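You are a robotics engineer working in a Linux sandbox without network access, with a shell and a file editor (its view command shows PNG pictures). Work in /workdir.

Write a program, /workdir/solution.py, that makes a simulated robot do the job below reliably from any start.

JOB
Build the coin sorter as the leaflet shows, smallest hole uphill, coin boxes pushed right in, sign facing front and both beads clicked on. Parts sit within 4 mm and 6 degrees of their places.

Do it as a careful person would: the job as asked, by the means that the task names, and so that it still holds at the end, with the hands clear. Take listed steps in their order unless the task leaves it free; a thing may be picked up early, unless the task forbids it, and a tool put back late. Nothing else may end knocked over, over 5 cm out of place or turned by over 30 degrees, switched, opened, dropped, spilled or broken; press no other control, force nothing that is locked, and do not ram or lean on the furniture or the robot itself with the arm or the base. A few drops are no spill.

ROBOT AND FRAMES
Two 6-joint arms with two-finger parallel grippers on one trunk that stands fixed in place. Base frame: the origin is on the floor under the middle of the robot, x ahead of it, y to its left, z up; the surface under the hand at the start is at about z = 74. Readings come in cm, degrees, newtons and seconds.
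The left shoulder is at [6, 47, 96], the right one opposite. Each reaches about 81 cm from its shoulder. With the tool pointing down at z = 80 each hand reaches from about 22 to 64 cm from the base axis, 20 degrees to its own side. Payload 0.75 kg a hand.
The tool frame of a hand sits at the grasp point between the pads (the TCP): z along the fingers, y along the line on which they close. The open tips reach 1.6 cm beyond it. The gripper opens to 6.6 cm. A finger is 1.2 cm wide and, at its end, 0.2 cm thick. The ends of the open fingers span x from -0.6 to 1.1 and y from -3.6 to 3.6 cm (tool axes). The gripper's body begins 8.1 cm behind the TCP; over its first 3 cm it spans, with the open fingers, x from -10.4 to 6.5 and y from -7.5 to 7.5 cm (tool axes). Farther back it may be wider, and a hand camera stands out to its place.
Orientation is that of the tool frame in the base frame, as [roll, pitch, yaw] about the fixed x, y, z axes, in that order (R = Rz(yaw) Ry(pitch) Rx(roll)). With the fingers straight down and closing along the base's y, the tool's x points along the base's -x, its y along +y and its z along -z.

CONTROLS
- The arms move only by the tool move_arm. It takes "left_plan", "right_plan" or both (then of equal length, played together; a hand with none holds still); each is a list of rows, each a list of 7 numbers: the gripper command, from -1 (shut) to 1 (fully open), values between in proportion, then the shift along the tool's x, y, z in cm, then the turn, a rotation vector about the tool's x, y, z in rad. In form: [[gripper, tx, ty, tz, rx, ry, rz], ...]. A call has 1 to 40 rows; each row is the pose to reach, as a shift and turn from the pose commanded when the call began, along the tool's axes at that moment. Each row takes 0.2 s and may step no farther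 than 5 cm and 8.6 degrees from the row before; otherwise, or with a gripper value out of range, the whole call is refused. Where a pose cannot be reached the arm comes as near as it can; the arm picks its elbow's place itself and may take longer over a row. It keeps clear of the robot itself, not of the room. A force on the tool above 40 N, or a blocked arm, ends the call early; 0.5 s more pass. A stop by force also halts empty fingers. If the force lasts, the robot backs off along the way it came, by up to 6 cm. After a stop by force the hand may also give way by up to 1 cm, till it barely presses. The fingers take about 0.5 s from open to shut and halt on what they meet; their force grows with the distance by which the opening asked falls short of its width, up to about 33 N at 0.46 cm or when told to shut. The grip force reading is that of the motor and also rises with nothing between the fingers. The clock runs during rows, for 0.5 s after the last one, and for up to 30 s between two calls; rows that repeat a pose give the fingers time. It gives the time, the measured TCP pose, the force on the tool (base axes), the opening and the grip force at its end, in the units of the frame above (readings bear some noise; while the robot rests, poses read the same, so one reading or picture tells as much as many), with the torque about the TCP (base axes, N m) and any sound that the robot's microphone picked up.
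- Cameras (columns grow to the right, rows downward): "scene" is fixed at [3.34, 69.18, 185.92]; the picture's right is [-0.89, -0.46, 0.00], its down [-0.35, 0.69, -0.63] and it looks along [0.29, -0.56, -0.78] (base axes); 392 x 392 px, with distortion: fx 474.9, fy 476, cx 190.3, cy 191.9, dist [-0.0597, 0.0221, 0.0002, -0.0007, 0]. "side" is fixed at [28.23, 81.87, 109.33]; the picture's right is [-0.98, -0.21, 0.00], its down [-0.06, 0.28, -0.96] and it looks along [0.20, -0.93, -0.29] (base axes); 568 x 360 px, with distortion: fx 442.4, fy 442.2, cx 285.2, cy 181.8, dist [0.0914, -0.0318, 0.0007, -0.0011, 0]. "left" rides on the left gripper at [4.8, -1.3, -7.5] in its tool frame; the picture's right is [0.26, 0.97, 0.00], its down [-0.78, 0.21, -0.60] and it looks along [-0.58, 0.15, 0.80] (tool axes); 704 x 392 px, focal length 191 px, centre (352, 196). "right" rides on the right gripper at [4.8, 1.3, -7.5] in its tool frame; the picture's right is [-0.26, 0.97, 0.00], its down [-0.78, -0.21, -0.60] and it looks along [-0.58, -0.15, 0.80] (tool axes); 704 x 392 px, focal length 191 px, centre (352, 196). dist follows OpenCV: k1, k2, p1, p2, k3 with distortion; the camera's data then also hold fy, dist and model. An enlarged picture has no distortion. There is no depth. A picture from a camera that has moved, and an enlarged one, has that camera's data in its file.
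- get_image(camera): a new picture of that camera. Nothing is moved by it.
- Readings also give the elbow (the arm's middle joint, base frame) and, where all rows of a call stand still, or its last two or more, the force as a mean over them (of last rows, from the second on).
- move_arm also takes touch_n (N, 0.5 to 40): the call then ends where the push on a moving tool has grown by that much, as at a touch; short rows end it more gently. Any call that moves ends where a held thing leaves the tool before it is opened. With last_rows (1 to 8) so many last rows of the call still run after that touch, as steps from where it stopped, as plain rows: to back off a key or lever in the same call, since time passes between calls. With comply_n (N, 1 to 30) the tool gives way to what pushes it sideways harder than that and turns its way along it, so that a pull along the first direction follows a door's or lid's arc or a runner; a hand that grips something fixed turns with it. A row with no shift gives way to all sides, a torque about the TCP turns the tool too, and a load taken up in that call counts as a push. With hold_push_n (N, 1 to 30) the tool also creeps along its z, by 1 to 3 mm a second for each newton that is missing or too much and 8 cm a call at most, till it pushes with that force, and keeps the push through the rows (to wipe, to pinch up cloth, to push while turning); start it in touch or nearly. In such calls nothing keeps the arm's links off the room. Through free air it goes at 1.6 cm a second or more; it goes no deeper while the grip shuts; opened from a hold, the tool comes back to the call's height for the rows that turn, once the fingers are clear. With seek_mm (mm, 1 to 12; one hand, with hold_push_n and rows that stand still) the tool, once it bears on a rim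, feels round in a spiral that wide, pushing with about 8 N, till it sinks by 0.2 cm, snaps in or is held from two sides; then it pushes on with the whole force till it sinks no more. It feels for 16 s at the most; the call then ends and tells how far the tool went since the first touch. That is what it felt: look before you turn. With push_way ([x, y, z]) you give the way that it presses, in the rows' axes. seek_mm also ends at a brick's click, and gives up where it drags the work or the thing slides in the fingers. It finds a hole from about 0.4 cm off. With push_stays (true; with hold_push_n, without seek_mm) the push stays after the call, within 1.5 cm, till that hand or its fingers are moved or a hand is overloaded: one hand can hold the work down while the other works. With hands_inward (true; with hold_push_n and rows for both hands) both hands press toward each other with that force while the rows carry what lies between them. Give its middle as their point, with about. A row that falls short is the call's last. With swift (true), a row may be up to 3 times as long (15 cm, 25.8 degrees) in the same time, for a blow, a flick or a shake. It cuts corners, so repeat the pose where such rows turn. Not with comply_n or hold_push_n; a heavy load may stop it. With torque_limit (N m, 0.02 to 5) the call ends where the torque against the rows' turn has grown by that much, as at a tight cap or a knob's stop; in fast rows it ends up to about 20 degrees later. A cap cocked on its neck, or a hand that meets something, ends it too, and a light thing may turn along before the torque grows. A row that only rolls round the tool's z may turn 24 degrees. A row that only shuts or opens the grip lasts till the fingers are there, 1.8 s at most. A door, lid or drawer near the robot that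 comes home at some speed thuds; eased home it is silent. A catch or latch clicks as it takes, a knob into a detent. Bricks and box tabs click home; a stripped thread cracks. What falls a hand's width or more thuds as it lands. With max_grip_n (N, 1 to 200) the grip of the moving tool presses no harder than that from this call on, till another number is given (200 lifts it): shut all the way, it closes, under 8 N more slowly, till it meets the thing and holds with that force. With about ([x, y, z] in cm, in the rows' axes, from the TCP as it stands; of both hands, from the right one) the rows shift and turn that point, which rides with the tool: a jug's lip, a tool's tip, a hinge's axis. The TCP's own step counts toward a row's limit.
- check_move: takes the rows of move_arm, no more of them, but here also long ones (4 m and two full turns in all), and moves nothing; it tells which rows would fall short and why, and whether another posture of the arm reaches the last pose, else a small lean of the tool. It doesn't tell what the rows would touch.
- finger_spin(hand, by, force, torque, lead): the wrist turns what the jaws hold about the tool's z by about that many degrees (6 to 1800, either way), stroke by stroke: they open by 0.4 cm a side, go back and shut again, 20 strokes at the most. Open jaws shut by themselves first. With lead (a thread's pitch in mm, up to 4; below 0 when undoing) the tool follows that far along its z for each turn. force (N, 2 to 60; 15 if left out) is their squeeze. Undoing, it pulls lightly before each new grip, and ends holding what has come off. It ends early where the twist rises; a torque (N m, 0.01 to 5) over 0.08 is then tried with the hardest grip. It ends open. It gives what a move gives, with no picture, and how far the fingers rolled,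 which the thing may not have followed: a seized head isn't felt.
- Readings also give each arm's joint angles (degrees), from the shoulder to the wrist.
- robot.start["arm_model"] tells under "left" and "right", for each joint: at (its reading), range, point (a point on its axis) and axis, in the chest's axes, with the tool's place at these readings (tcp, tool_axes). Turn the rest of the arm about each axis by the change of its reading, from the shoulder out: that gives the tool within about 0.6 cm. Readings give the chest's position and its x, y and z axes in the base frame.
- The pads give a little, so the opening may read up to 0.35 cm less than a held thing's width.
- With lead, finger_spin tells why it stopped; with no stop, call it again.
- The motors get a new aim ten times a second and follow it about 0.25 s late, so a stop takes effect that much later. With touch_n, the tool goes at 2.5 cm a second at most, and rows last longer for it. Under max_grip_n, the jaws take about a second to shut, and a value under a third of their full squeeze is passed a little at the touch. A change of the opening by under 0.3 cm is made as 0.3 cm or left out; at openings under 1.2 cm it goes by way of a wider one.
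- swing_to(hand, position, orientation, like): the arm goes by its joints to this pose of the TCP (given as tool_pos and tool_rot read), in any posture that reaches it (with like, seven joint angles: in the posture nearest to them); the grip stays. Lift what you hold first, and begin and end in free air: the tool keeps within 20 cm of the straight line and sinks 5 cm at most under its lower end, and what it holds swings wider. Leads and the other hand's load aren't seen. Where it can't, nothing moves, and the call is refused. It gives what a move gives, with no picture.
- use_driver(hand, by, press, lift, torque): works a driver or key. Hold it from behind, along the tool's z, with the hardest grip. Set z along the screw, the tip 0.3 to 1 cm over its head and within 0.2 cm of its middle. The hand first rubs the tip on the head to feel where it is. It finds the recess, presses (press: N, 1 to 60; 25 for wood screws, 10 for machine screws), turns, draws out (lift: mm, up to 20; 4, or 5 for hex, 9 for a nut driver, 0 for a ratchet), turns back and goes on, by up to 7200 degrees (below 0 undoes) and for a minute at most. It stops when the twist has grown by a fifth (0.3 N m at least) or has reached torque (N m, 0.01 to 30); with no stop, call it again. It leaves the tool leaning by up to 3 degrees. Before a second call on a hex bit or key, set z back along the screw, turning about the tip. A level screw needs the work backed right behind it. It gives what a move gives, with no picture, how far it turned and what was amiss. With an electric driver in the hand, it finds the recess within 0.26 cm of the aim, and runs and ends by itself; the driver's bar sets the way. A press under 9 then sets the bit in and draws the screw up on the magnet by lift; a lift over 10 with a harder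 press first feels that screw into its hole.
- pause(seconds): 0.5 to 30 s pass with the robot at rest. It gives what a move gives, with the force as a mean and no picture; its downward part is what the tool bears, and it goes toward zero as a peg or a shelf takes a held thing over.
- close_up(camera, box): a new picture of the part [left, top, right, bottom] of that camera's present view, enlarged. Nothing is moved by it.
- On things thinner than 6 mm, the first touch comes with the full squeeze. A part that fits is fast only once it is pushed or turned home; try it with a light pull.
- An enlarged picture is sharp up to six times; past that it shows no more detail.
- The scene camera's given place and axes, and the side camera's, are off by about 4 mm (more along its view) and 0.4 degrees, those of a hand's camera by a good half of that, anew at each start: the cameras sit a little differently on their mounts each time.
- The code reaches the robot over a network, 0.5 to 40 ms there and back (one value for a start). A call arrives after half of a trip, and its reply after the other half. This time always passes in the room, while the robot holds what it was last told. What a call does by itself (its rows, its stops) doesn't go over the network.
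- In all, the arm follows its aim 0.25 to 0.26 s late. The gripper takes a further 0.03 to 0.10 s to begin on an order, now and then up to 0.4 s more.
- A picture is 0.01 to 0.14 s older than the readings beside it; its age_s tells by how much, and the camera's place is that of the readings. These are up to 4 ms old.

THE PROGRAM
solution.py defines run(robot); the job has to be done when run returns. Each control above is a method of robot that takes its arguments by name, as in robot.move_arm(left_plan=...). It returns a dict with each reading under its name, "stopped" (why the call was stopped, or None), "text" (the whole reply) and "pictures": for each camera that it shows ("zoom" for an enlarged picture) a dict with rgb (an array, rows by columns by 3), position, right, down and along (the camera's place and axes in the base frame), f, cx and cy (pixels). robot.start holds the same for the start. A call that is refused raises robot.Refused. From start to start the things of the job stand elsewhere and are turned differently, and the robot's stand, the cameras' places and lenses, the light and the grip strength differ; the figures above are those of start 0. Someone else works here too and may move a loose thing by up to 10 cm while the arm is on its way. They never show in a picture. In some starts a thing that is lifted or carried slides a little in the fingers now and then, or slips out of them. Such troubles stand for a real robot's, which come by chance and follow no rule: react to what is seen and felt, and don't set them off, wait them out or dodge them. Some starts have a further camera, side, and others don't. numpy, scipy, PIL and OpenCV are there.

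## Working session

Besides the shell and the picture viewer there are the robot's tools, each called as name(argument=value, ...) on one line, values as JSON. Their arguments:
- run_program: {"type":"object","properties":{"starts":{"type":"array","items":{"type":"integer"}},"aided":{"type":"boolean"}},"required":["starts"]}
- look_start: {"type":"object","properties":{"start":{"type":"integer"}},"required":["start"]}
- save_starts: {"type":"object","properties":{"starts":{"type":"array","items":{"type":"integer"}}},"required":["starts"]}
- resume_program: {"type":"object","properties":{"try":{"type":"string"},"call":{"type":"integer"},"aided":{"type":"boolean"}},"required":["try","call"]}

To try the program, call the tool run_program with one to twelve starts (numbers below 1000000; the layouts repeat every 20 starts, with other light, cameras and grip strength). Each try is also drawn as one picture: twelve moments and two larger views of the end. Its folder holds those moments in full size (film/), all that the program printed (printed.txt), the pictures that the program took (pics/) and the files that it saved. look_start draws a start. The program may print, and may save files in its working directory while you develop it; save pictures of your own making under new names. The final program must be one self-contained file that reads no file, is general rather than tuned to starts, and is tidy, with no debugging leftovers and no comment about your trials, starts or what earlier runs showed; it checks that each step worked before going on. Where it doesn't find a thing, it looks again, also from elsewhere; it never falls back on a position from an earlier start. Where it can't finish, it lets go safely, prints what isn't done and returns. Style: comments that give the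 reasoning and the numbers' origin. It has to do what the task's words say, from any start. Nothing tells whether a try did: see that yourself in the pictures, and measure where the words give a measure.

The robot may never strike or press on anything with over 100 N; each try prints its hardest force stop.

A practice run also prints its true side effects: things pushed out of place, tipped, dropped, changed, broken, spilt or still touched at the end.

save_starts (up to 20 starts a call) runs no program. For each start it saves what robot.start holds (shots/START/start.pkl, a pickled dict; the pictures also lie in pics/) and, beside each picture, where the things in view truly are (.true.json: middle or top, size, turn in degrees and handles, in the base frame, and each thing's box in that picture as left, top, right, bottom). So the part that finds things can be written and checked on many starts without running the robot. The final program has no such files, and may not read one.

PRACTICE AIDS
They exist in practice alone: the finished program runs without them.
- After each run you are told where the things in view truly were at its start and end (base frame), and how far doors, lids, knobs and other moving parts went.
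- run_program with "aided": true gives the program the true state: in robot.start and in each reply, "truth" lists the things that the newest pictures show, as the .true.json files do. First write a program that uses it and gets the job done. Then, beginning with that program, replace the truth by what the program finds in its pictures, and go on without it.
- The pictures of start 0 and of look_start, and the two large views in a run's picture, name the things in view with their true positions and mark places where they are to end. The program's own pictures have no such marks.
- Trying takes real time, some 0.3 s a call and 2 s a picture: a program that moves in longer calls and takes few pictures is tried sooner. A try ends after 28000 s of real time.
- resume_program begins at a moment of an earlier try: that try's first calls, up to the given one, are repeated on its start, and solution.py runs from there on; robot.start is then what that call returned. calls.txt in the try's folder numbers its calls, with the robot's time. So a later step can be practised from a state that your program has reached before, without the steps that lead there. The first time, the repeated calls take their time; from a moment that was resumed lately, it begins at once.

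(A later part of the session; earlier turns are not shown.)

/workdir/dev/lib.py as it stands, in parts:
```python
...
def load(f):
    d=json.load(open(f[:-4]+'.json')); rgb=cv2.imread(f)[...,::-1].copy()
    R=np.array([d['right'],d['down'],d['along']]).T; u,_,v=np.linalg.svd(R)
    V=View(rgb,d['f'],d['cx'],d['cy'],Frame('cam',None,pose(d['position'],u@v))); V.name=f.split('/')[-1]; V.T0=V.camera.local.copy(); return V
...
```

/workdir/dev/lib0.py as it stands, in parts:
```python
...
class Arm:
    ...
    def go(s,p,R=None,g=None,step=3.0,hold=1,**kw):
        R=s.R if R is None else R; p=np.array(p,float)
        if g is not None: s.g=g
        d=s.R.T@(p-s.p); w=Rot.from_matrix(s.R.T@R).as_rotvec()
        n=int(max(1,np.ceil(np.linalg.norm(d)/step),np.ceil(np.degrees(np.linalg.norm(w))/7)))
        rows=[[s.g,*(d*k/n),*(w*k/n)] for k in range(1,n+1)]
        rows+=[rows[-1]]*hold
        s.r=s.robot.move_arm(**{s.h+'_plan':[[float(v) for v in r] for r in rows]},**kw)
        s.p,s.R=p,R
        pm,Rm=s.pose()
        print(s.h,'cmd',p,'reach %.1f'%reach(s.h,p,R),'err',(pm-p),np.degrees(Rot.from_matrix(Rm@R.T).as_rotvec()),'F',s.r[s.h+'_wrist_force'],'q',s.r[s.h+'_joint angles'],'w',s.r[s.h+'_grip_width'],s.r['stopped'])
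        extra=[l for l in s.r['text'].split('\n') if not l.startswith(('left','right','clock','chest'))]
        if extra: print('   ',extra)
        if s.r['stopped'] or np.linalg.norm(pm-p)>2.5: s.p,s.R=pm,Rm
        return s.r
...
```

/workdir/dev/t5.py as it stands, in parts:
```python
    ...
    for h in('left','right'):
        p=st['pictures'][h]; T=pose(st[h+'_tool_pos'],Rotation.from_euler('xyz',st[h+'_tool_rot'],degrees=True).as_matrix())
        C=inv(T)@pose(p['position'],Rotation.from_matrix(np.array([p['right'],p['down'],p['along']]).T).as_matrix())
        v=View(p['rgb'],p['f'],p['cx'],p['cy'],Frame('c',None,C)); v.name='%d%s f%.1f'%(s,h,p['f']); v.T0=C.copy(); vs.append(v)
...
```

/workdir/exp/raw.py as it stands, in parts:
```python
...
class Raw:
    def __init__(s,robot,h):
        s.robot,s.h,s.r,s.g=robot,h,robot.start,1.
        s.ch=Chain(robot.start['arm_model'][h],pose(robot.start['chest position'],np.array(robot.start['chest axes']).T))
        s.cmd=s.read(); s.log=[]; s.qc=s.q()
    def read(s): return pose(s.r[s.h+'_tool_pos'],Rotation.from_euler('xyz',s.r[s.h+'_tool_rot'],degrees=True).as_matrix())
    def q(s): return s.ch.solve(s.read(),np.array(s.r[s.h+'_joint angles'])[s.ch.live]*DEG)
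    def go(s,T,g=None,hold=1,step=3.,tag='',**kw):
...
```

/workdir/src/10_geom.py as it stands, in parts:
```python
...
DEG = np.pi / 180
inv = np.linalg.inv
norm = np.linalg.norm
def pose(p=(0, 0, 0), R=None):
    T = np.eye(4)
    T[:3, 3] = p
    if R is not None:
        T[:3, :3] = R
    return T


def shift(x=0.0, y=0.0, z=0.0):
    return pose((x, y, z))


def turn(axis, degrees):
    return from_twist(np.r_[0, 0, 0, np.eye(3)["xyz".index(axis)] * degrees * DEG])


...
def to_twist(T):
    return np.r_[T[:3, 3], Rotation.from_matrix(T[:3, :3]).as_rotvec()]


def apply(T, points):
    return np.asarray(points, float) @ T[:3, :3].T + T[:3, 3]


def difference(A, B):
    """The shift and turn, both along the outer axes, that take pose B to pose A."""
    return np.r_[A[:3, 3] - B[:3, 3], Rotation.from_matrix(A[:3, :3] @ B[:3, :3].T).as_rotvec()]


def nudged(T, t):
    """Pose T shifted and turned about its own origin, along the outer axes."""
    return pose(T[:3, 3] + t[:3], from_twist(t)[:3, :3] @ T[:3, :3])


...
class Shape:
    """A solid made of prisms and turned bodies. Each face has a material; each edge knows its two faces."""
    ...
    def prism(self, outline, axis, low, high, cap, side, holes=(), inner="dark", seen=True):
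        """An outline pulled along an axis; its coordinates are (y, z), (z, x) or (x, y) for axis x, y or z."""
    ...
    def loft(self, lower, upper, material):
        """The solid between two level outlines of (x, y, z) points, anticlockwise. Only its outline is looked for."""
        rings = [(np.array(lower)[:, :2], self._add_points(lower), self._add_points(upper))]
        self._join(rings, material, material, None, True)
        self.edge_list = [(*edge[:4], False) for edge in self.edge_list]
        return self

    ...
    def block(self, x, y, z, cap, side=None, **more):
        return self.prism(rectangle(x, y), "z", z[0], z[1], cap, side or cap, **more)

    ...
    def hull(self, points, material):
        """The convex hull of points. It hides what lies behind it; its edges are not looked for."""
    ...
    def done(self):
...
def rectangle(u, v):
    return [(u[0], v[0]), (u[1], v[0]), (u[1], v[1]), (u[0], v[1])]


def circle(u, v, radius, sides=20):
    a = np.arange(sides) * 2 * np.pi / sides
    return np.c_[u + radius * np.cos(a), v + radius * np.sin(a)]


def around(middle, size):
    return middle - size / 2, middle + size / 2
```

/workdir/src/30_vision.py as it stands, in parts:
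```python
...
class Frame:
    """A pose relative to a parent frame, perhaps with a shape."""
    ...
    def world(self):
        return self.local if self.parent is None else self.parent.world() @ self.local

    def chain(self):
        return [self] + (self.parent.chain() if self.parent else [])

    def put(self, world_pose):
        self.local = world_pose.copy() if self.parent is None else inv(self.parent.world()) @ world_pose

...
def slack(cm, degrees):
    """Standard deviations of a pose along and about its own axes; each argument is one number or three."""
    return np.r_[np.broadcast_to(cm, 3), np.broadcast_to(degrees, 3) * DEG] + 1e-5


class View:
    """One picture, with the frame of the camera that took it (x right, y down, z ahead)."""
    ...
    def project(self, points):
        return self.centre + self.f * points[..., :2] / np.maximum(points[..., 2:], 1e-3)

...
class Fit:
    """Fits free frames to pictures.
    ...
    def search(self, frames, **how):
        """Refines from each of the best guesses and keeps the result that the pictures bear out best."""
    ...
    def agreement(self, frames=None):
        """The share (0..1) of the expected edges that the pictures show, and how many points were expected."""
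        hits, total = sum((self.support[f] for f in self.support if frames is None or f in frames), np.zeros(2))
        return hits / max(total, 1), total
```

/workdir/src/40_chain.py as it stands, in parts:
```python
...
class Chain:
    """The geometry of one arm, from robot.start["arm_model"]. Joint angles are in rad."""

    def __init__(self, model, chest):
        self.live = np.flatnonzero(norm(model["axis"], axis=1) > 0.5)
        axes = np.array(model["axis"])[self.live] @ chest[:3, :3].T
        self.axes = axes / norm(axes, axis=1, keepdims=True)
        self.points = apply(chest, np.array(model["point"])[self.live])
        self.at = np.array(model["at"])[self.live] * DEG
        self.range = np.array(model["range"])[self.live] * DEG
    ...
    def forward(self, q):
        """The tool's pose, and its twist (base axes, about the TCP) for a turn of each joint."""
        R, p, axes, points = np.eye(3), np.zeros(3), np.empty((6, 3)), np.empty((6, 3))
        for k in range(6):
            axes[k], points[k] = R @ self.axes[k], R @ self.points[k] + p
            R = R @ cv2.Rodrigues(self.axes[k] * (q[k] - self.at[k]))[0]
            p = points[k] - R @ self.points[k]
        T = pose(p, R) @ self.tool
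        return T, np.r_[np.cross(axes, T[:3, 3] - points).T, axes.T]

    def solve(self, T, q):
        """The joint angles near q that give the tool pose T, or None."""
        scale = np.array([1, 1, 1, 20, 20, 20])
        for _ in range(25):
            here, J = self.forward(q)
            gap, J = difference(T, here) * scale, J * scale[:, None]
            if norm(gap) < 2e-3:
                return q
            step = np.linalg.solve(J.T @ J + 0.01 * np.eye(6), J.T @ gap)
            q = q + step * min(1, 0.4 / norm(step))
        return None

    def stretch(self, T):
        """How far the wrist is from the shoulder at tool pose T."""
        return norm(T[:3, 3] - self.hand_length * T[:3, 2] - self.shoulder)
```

View /workdir/pics/a.png

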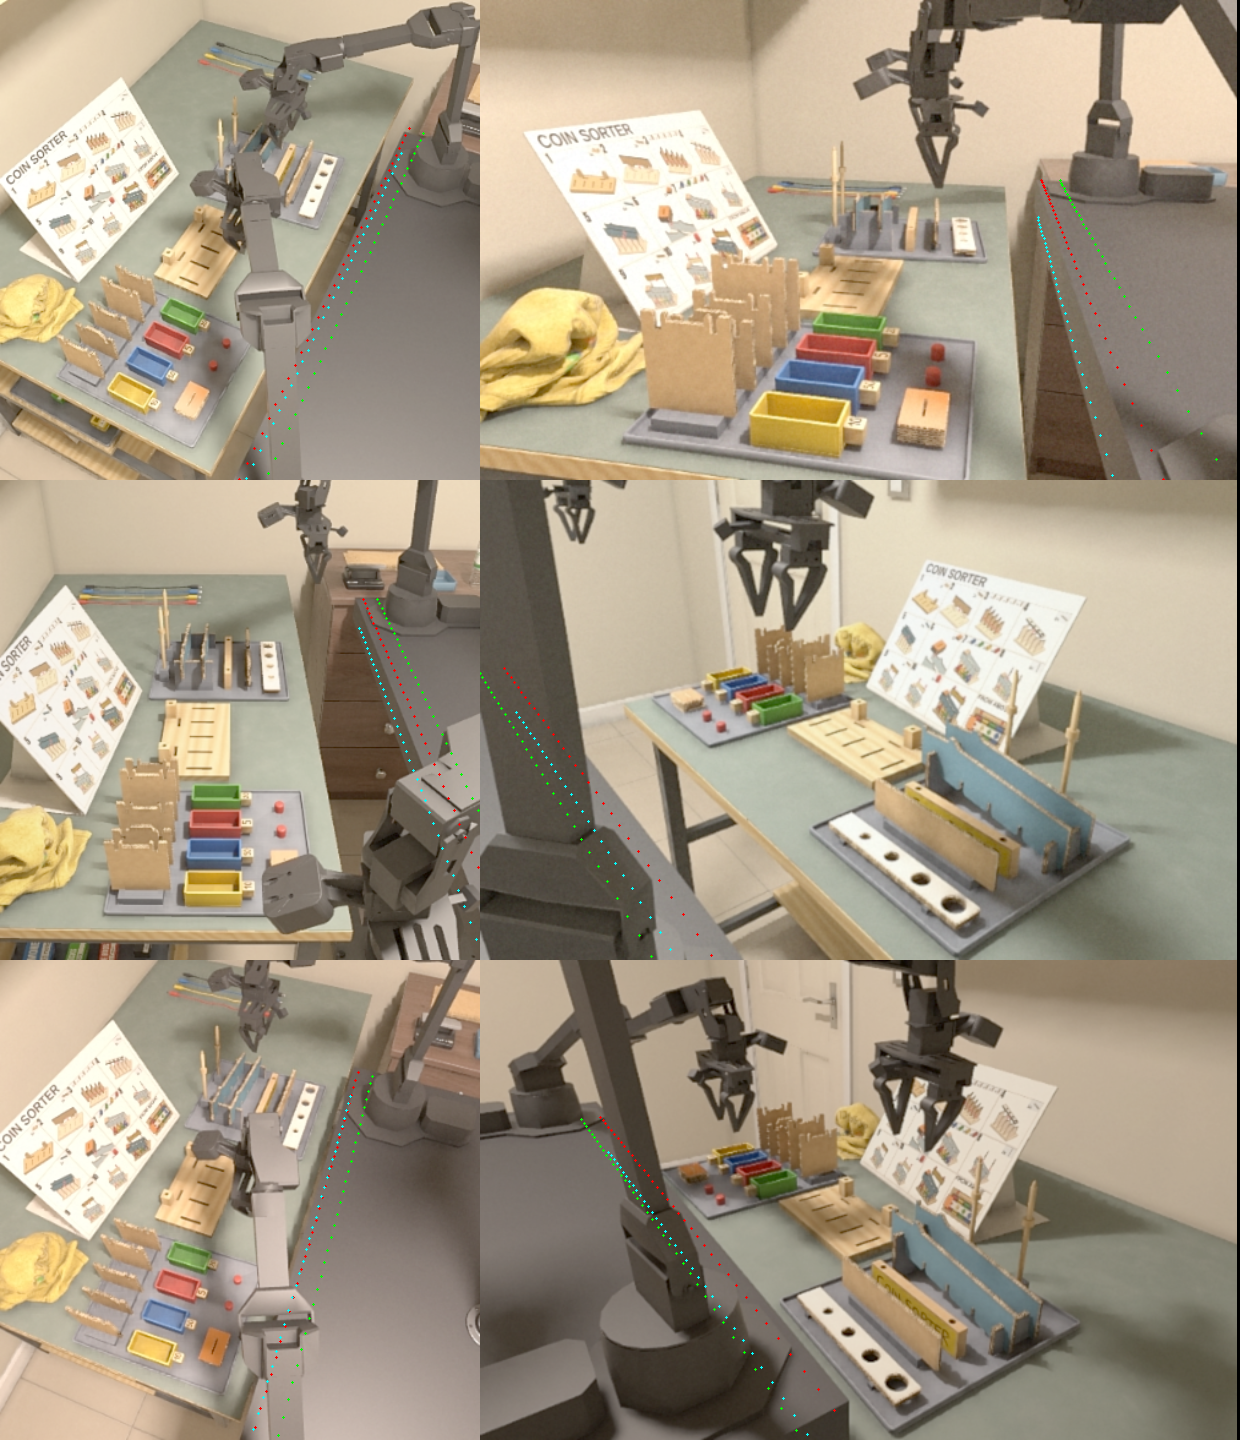

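```bash
cd /workdir
python3 -c "
import json
for f in('runs/009_start0/pics/020_right.json','runs/009_start0/pics/021_zoom.json'): print(json.load(open(f)))"
cat > src/20_shapes.py <<'E'
# --------------------------------------------------------------------------------------
# The kit, as the leaflet names it. Its sizes are measured from enlarged pictures of the parts.
# On the board, x points to the back, y to the left (uphill), and z starts at its top face.
# --------------------------------------------------------------------------------------

TABLE = 74.0                  # height of the table, from the robot's description
CARD = 0.6                    # wall, ribs and rails are cut from card this thick
SLOT = 0.68                   # width of the slots and notches that take it
TAB = 1.27                    # length of the tabs
PITCH = 5.2                   # from rib to rib
TILT = 10.0                   # slope of the ramp in degrees
SLOPE = np.tan(TILT * DEG)
NOTCH = 1.8                   # depth of the notches in ribs and rails
BOARD = 1.4                   # thickness of the board
WALL_X, RAIL_X, POST_X, POST_Y = 5.05, 2.9, 6.9, 7.5
SEAT_Y, SEAT_Z = 10.6, 5.82   # the block's seat on a rail, from the top of the rail's middle notch
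COLLAR, POST_LENGTH, SIGN_HEIGHT, BEAD_HEIGHT = 13.78, 19.5, 4.4, 1.8
FLOOR = 0.4                   # of the trays


def rib_y(k):
    return (2 - k) * PITCH


def rib_top(k):
    return 9.72 + SLOPE * rib_y(k)


def mirrored(half):
    return half + [(-u, v) for u, v in half[::-1]]


def tab_outline(middle, length):
    a, b = around(middle, length)
    return [(a, 0), (a, 0.5 - TAB), (a + 0.3, -TAB), (b - 0.3, -TAB), (b, 0.5 - TAB), (b, 0)]


def board_shape():
    slots = [rectangle(around(0, 5.1), around(rib_y(k), SLOT)) for k in range(5)]
    slots += [rectangle(around(WALL_X, SLOT), around(y, 3.1)) for y in (-5, 5)]
    shape = Shape().block((-6, 8.2), (-12.5, 12.5), (-BOARD, 0), "wood", holes=slots)
    for y in (-POST_Y, POST_Y):
        shape.block(around(POST_X, 2.2), around(y, 2.2), (0, 3.4), "wood", holes=[circle(POST_X, y, 0.43, 12)])
    return shape.done()


def wall_shape():
    outline = tab_outline(-5, 3) + tab_outline(5, 3) + [(10.7, 0), (10.7, 5.03), (-10.7, 5.03), (-10.7, 0)]
    return Shape().prism(outline, "x", *around(0, CARD), "card", "flute").done()


def rib_shape(k):
    """Rib k from the left. Four have a bed for the ramp between two lugs; the last has a raised stop instead."""
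    top, (inner, outer) = rib_top(k), around(RAIL_X, SLOT)
    half = [(4.6, 0), (4.6, top), (outer + 0.2, top), (outer, top - 0.3), (outer, top - NOTCH), (inner, top - NOTCH),
            (inner, top - 0.3), (inner - 0.2, top)]
    half += [(2.1, top), (1.96, top - 0.3), (1.96, top - 1)] if k < 4 else [(2.0, top), (1.6, top + 0.82)]
    outline = tab_outline(0, 5) + mirrored(half)
    return Shape().prism([(z, x) for x, z in outline], "y", *around(0, CARD), "card", "flute").done()


def ramp_shape():
    holes = [circle(0, 6.25 - 5.27 * k, 0.79 + 0.22 * k) for k in range(4)]
    return Shape().block((-1.9, 1.9), (-11.8, 11.8), (0, 0.9), "white", "flute", holes=holes).done()


def rail_shape():
    """The origin is at the top of the middle notch."""
    def lower(y, lift=0.0):
        return y, SLOPE * y - NOTCH + lift

    outline = [lower(-11.8, 6.02), lower(6.2, 6.02), (7.4, 6.52), (8.23, 6.52), (8.33, SEAT_Z), (12.86, SEAT_Z),
               (12.97, 6.52), (13.5, 6.52), lower(13.5)]
    for y in map(rib_y, range(5)):
        outline += [lower(y + 0.66), lower(y + 0.36, 0.47), (y + 0.36, SLOPE * y), (y - 0.36, SLOPE * y),
                    lower(y - 0.36, 0.47), lower(y - 0.66)]
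    return Shape().prism(outline + [lower(-11.8)], "x", *around(0, CARD), "teal", "flute").done()


def block_shape():
    slot = rectangle((-1.58, 1.58), (-0.18, 0.18))
    shape = Shape().block((-3.2, 3.2), (-2.2, 2.2), (0.6, 2.4), "orange", "flute", holes=[slot])
    return shape.block((-2.5, 2.5), (-2.2, 2.2), (0, 0.6), "flute").done()


def box_shape():
    hollow = rectangle((-4.22, 4.22), (-1.87, 1.87))
    shape = Shape().block((-4.5, 4.5), (-2.15, 2.15), (0.15, 3.4), "paint", holes=[hollow], inner="paint")
    shape.block((-4.5, 4.5), (-2.15, 2.15), (0, 0.15), "paint")
    return shape.block((-6.3, -4.5), (-0.9, 0.9), (0.8, 2.6), "wood").done()


def post_shape():
    profile = [(0.25, 0), (0.4, 0.4), (0.4, COLLAR - 1), (0.8, COLLAR - 1), (0.8, COLLAR), (0.4, COLLAR),
               (0.4, 18.3), (0.3, 18.31), (0.3, 19), (0.1, POST_LENGTH)]
    return Shape().turned(profile, "wood", 12).done()


def sign_shape():
    holes = [circle(0, y, 0.49, 12) for y in (-POST_Y, POST_Y)]
    return Shape().block((-0.8, 0.8), (-9.5, 9.5), (0, SIGN_HEIGHT), "wood", holes=holes).done()


def bead_shape():
    return Shape().turned([(0.9, 0), (0.9, 1.5), (0.8, 1.71), (0.6, BEAD_HEIGHT)], "red").done()


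def tray_shape(x, holders):
    inside = (x[0] + 0.4, x[1] - 0.4), (-13.6, 13.6)
    shape = Shape().block(x, (-14, 14), (0, 0.7), "tray", holes=[rectangle(*inside)], inner="tray")
    shape.block(*inside, (0, FLOOR), "tray", seen=False)
    for x, y, top in holders:
        shape.block(x, y, (FLOOR, top), "tray")
    return shape.done()


def left_tray_shape():
    return tray_shape((-16.35, 16.35), [(around(11, 7), around(0, 24), 0.6 + TAB)])


def right_tray_shape():
    return tray_shape((-9, 23.5), [(around(0, 2), around(0, 16), 0.6 + TAB),
                                   (around(13, 9), around(-11.25, CARD), 4.6), (around(13, 9), around(9.55, CARD), 7.7),
                                   (around(20.5, 2.2), around(-5, 2.2), 3.8), (around(20.5, 2.2), around(5, 2.2), 3.8)])


def finger_shape(side):
    """In tool axes, from the finger's inner face. The tapered end is exact; the rest is a little too large."""
    def own(points):
        return (np.array(points) * [1, side, 1])[::side]

    shape = Shape().loft(own([(-2.03, 0.5, -3.6), (1.87, 0.46, -3.6), (1.87, 2.56, -3.6), (-2.03, 2.36, -3.6)]),
                         own([(-0.12, -0.045, 1.6), (0.88, -0.045, 1.6), (0.88, 0.1, 1.6), (-0.12, 0.1, 1.6)]), "finger")
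    for outline in ([(1.9, -3.3), (2.6, -4.0), (2.85, -4.9), (2.6, -5.7), (2.1, -6.1)],
                    [(-2.1, -3.4), (1.9, -3.4), (-3, -6), (2.1, -6), (-3, -9), (2.1, -9)]):
        shape.hull(own([(x, y, z) for x, z in outline for y in (0.4, 2.7)]), "finger")
    return shape.done()


def hand_shape(camera_y):
    """The gripper's body in tool axes: the bar that the fingers run on, the wrist, the camera and the far bracket."""
    shape = Shape().block((-4, 3.5), (-7.5, 7.5), (-11, -8.1), "arm", seen=False)
    shape.block((-3.2, 3.2), (-4, 4), (-23, -11), "arm", seen=False)
    shape.block((3.9, 6.5), around(camera_y, 2.6), (-10.3, -7), "arm", seen=False)
    bracket = [(-10.9, -10.7), (-12, -13.2), (-7.5, -15.2), (-3, -14.5), (-3, -12.6)]
    return shape.hull(np.array([(x, y, z) for x, z in bracket for y in (-2.3, 2.3)]), "arm").done()


def plain_block(x, y, z):
    return Shape().block(x, y, z, "arm", seen=False).done()
E
python3 - <<'E'
s=open('/workdir/src/40_chain.py').read()
s=s.replace('''        """The tool's pose, and its twist (base axes, about the TCP) for a turn of each joint."""''','''        """The tool's pose, its twist (base axes, about the TCP) for a turn of each joint, and the joints' places."""''')
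s=s.replace("axes.T]\n","axes.T], points\n").replace("here, J = self.forward(q)","here, J, _ = self.forward(q)")
s=s.replace('''    def stretch(self, T):''','''    def posture(self, T):
        """The joint angles for T with the elbow up and the wrist bent downward, as at the start, or None."""
        q = np.array([40, 20, 90, 0, 60, 40]) * DEG
        begin = self.forward(q)[0]
        for share in (0.35, 0.7, 1):
            q = self.solve(nudged(begin, share * difference(T, begin)), q)
            if q is None:
                return None
        if q[4] < 0:
            q = q * [1, 1, 1, 1, -1, 1] + [0, 0, 0, np.pi, 0, np.pi]
        return (q + np.pi) % (2 * np.pi) - np.pi

    def easy(self, q):
        """Whether q is well within the ranges and away from a straight wrist, where the arm would thrash."""
        return (q is not None and np.all(q > self.range[:, 0] + 5 * DEG) and np.all(q < self.range[:, 1] - 5 * DEG)
                and q[4] > 15 * DEG)

    def stretch(self, T):''')
open('/workdir/src/40_chain.py','w').write(s)
E
cat > src/45_arm.py <<'E'
class Trouble(Exception):
    """A step did not go as meant; it may be tried again."""


DOWN = turn("y", 180)                 # fingers straight down, closing along y
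PINCH = np.array([0.35, 0, 0.9])      # the middle of the patch on which the tapered fingers bear, in tool axes
OPENING = 6.6
STRETCH = 58.8                        # farthest wrist from the shoulder that is planned; the arm ends at 60.6

# From slow sweeps of each joint: how far it trails its command by friction, and its stiffness in N cm per rad.
FRICTION = np.array([0.14, 0.85, 0.38, 0.16, 0.18, 0.15]) * DEG
STIFFNESS = np.array([5.0, 2.1, 5.5, 2.5, 2.5, 0.5]) * 100 / DEG
# How far the joints may truly lie from their readings; together this makes the 2 to 6 degrees that are stated.
JOINT_DOUBT = np.array([0.7, 0.8, 0.8, 2.0, 2.5, 2.0]) * DEG


def grip_pose(point, lean, yaw=0.0):
    """The tool pose that pinches a point. At yaw 0 it closes along y and points down and, by lean, along +x."""
    return shift(*point) @ turn("z", yaw) @ turn("y", -lean) @ DOWN @ shift(*-PINCH)


def axes_pose(position, *axes):
    return pose(position, Rotation.from_matrix(np.array(axes).T).as_matrix())


class Arm:
    """One arm. It keeps apart the pose that is commanded, the one that is read, and the true one (self.hand)."""

    def __init__(self, robot, name):
        self.robot, self.name, self.other, self.held = robot, name, None, None
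        self.side = 1 if name == "left" else -1
        start = robot.start
        self.chain = Chain(start["arm_model"][name], axes_pose(start["chest position"], *start["chest axes"]))
        self.hand = Frame(name + " hand", shape=hand_shape(-1.3 * self.side))
        self.fingers = [Frame("finger", self.hand, shape=finger_shape(side)) for side in (-1, 1)]
        self.links = [Frame("link", shape=plain_block((-3.5, 3.5), (-3.5, 3.5), (-3, 33))) for _ in range(2)]
        self.sightings, self.weights = [], None
        self.read(start)
        picture = start["pictures"][name]
        camera = axes_pose(picture["position"], picture["right"], picture["down"], picture["along"])
        self.camera = Frame("camera", self.hand, inv(self.reading) @ camera)
        self.wide = View(picture["rgb"], picture["f"], picture["cx"], picture["cy"], self.camera)
        self.grip, self.trail, self.heading = 1.0, np.zeros(6), np.zeros(6)
        self.forget_aim()

    # ---- where the hand truly is

    def read(self, reply):
        turned = Rotation.from_euler("xyz", reply[self.name + "_tool_rot"], degrees=True)
        self.reading = pose(reply[self.name + "_tool_pos"], turned.as_matrix())
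        # The joint readings are rounded to 0.1 degree, a millimetre at the hand; the tool's pose is finer.
        coarse = np.array(reply[self.name + "_joint angles"])[self.chain.live] * DEG
        fine = self.chain.solve(self.reading, coarse)
        self.q = coarse if fine is None else fine
        self.opening = reply[self.name + "_grip_width"]
        self.hand.put(nudged(self.reading, self.error(self.q)))
        for finger, side in zip(self.fingers, (-1, 1)):
            finger.local = shift(y=side * self.opening / 2)
        joints = self.chain.forward(self.q)[2][[1, 2, 4]]
        for link, a, b in zip(self.links, joints, joints[1:]):
            link.put(pose(a, Rotation.align_vectors([b - a], [[0, 0, 1]])[0].as_matrix()))

    def kinship(self, q, J):
        """How the hand's error at posture q goes together with that at each sighting (a Gaussian process)."""
        postures, jacobians = (np.array([s[k] for s in self.sightings]) for k in (0, 1))
        alike = np.exp(-np.sum((postures - q) ** 2, 1) / (2 * 0.6 ** 2))[:, None, None]
        joints = J * JOINT_DOUBT ** 2 @ jacobians.transpose(0, 2, 1)
        return np.hstack((0.75 + 0.25 * alike) * joints + alike * np.diag(slack(0.3, 0.4) ** 2))

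    def error(self, q):
        """The twist from the read to the true pose at posture q, as the sightings so far suggest."""
        return self.kinship(q, self.chain.forward(q)[1]) @ self.weights if self.sightings else np.zeros(6)

    def sighted(self):
        """Takes the hand's pose, just fitted to a picture, as true. The newest sighting is met exactly."""
        self.sightings = [s for s in self.sightings if norm(s[0] - self.q) > 8 * DEG][-30:]
        self.sightings.append((self.q, self.chain.forward(self.q)[1], difference(self.hand.world(), self.reading)))
        noise = np.r_[np.tile(slack(0.15, 0.25), len(self.sightings) - 1), slack(0.005, 0.01)]
        K = np.vstack([self.kinship(q, J) for q, J, _ in self.sightings]) + np.diag(noise ** 2)
        self.weights = np.linalg.solve(K, np.concatenate([s[2] for s in self.sightings]))

    def strangeness(self):
        """From 0 at a posture that was sighted to 1 at one that is 30 degrees or more from all of them."""
        return min([norm(s[0] - self.q) / (30 * DEG) for s in self.sightings] + [1])

    def true_pose(self, q):
        return nudged(self.chain.forward(q)[0], self.error(q))

    def joints_for(self, T, near=None):
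        """The joint readings at which the hand is truly at T, or None."""
        q = self.chain.posture(T) if near is None else near
        for _ in range(2):
            q = None if q is None else self.chain.solve(nudged(T, -self.error(q)), q)
        return q

    # ---- moving

    def friction_and_sag(self, q):
        """The shoulder's friction and sag grow with the hand's distance from it (measured at 30 and 52 cm)."""
        beyond = norm((self.chain.forward(q)[0][:3, 3] - self.chain.shoulder)[:2]) - 30
        shoulder = np.array([0, DEG, 0, 0, 0, 0])
        return FRICTION + 0.014 * beyond * shoulder, -(0.5 + 0.02 * beyond) * shoulder

    def forget_aim(self):
        """At the start and after a stop, the commanded pose is only known to be one that holds the arm here."""
        self.aim_q = self.q + self.friction_and_sag(self.q)[1]
        self.aim, self.trail = self.chain.forward(self.aim_q)[0], np.zeros(6)

    def send(self, poses):
        """Plays commanded poses as rows, with further rows between them where a step would be too long."""
        steps, last = [], self.aim
        for T in poses:
            gap = difference(T, last)
            count = int(max(norm(gap[:3]) / 4.5, norm(gap[3:]) / (7.5 * DEG))) + 1
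            steps += [nudged(last, gap * k / count) for k in range(1, count + 1)]
            last = T
        for first in range(0, len(steps), 20):   # 20 rows turn by 150 degrees at most, so their vectors stay unique
            rows = [[self.grip, *to_twist(inv(self.aim) @ T).tolist()] for T in steps[first:first + 20]]
            try:
                reply = self.robot.move_arm(**{self.name + "_plan": rows})
            except self.robot.Refused as refusal:
                raise Trouble(f"a move was refused: {refusal}") from refusal
            self.aim = steps[first:first + 20][-1]
            self.read(reply)
            self.other.read(reply)
            if reply["stopped"]:
                self.forget_aim()
                raise Trouble(f"the {self.name} arm was stopped: {reply['stopped']}")

    def follow(self, path, push=None, learn=0.0):
        """Goes through joint readings, each joint being led by its friction in the way that it is to move.

        push: a force (N, base axes) that the hand is to bear on with. learn: how much of the miss at the end is
        put down to the command; only for moves through free air.
        """
        poses, reached = [], self.q
        for n, q in enumerate(path):
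            friction, sag = self.friction_and_sag(q)
            moves = np.abs(q - reached) > 0.04 * DEG
            self.heading = np.where(moves, np.sign(q - reached), 0.6 * np.sign(self.heading))
            lead = sag + self.trail + friction * self.heading
            if n == 0:   # the friction is taken up before anything is to move
                poses.append(self.chain.forward(reached + lead + self.yielding(reached, push, 0.5))[0])
            reached = np.where(moves, q, reached)
            self.aim_q = q + lead + self.yielding(q, push, 1)
            poses.append(self.chain.forward(self.aim_q)[0])
        self.send(poses + poses[-1:])
        miss = path[-1] - self.q
        self.trail = self.trail + learn * np.where((np.abs(self.heading) == 1) | (np.abs(miss) > 0.1 * DEG), miss, 0)

    def yielding(self, q, push, share):
        return 0 if push is None else share * self.chain.forward(q)[1][:3].T @ push / STIFFNESS

    def line(self, T, step, start=None):
        """Joint readings along the straight line from the hand's true pose to T."""
        start, q, path = self.hand.world() if start is None else start, self.q, []
        gap = difference(T, start)
        count = int(max(norm(gap[:3]), norm(gap[3:]) * 25) / step) + 1
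        for k in range(1, count + 1):
            q = self.joints_for(nudged(start, gap * k / count), q)
            if q is None:
                raise Trouble(f"the {self.name} arm cannot reach")
            path.append(q)
        return path

    def move(self, T, step=1.0, **how):
        self.follow(self.line(T, step), **how)

    def miss(self, T, point):
        """How far a point (tool axes) lies from where the hand's pose T would put it, along the base axes."""
        return apply(self.hand.world(), point) - apply(T, point)

    def settle(self, T, point, within, axes=np.eye(3), tries=8):
        """Brings a point (tool axes) to where the pose T puts it, within so much along each of the axes' columns.

        A move lands with a scatter of about half a millimetre, so it is repeated until one lands well.
        """
        for _ in range(tries):
            if (np.all(np.abs(self.miss(T, point) @ axes) < within)
                    and norm(difference(T, self.hand.world())[3:]) < 0.6 * DEG):
                return
            self.move(T, learn=0.45)

    def set_opening(self, width):
        self.grip = float(np.clip(2 * width / OPENING - 1, -1, 1))
        self.send([self.aim] * 2)

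    # ---- looking

    def picture(self, points=None, margin=0.0):
        """A picture from the hand's camera: the whole, or enlarged round some points with a margin in cm."""
        size = np.array([self.wide.width, self.wide.height])
        if points is not None:
            seen = apply(inv(self.camera.world()), points)
            pixels, rim = self.wide.project(seen), margin * self.wide.f / np.maximum(seen[:, 2:], 3)
            low, high = np.clip((pixels - rim).min(0), 0, size), np.clip((pixels + rim).max(0), 0, size)
            share = max(np.max((high - low) / size), 1 / 6)   # there is no more detail past six times
        if points is None or share > 0.8:
            picture = self.robot.get_image(camera=self.name)["pictures"][self.name]
        else:
            corner = np.clip((low + high - share * size) / 2, 0, size - share * size)
            box = np.r_[corner, corner + share * size].astype(int).tolist()
            picture = self.robot.close_up(camera=self.name, box=box)["pictures"]["zoom"]
        return View(picture["rgb"], picture["f"], picture["cx"], picture["cy"], self.camera)

    def find_camera(self):
        """The camera sits some millimetres off its stated place; the outline of the fingers tells how."""
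        fit = Fit([(self.picture(), self.fingers, self.fingers)], {self.camera: slack(0.25, 0.25)})
        stated = self.camera.local.copy()
        if fit.search([self.camera]).agreement()[0] < 0.7:
            self.camera.local = stated
            return False
        return True
E
```

```text
{'position': [25.29, -37.94, 102.34], 'right': [0.2518, 0.967, 0.0394], 'down': [0.6641, -0.2023, 0.7198], 'along': [0.704, -0.1551, -0.6931], 'f': 190.9, 'cx': 352.0, 'cy': 196.0, 'age_s': 0.031}
{'position': [25.29, -37.94, 102.34], 'right': [0.2519, 0.967, 0.0394], 'down': [0.6641, -0.2023, 0.7198], 'along': [0.704, -0.1551, -0.6931], 'f': 589.1, 'cx': 333.5, 'cy': 540.2, 'age_s': 0.051}
```

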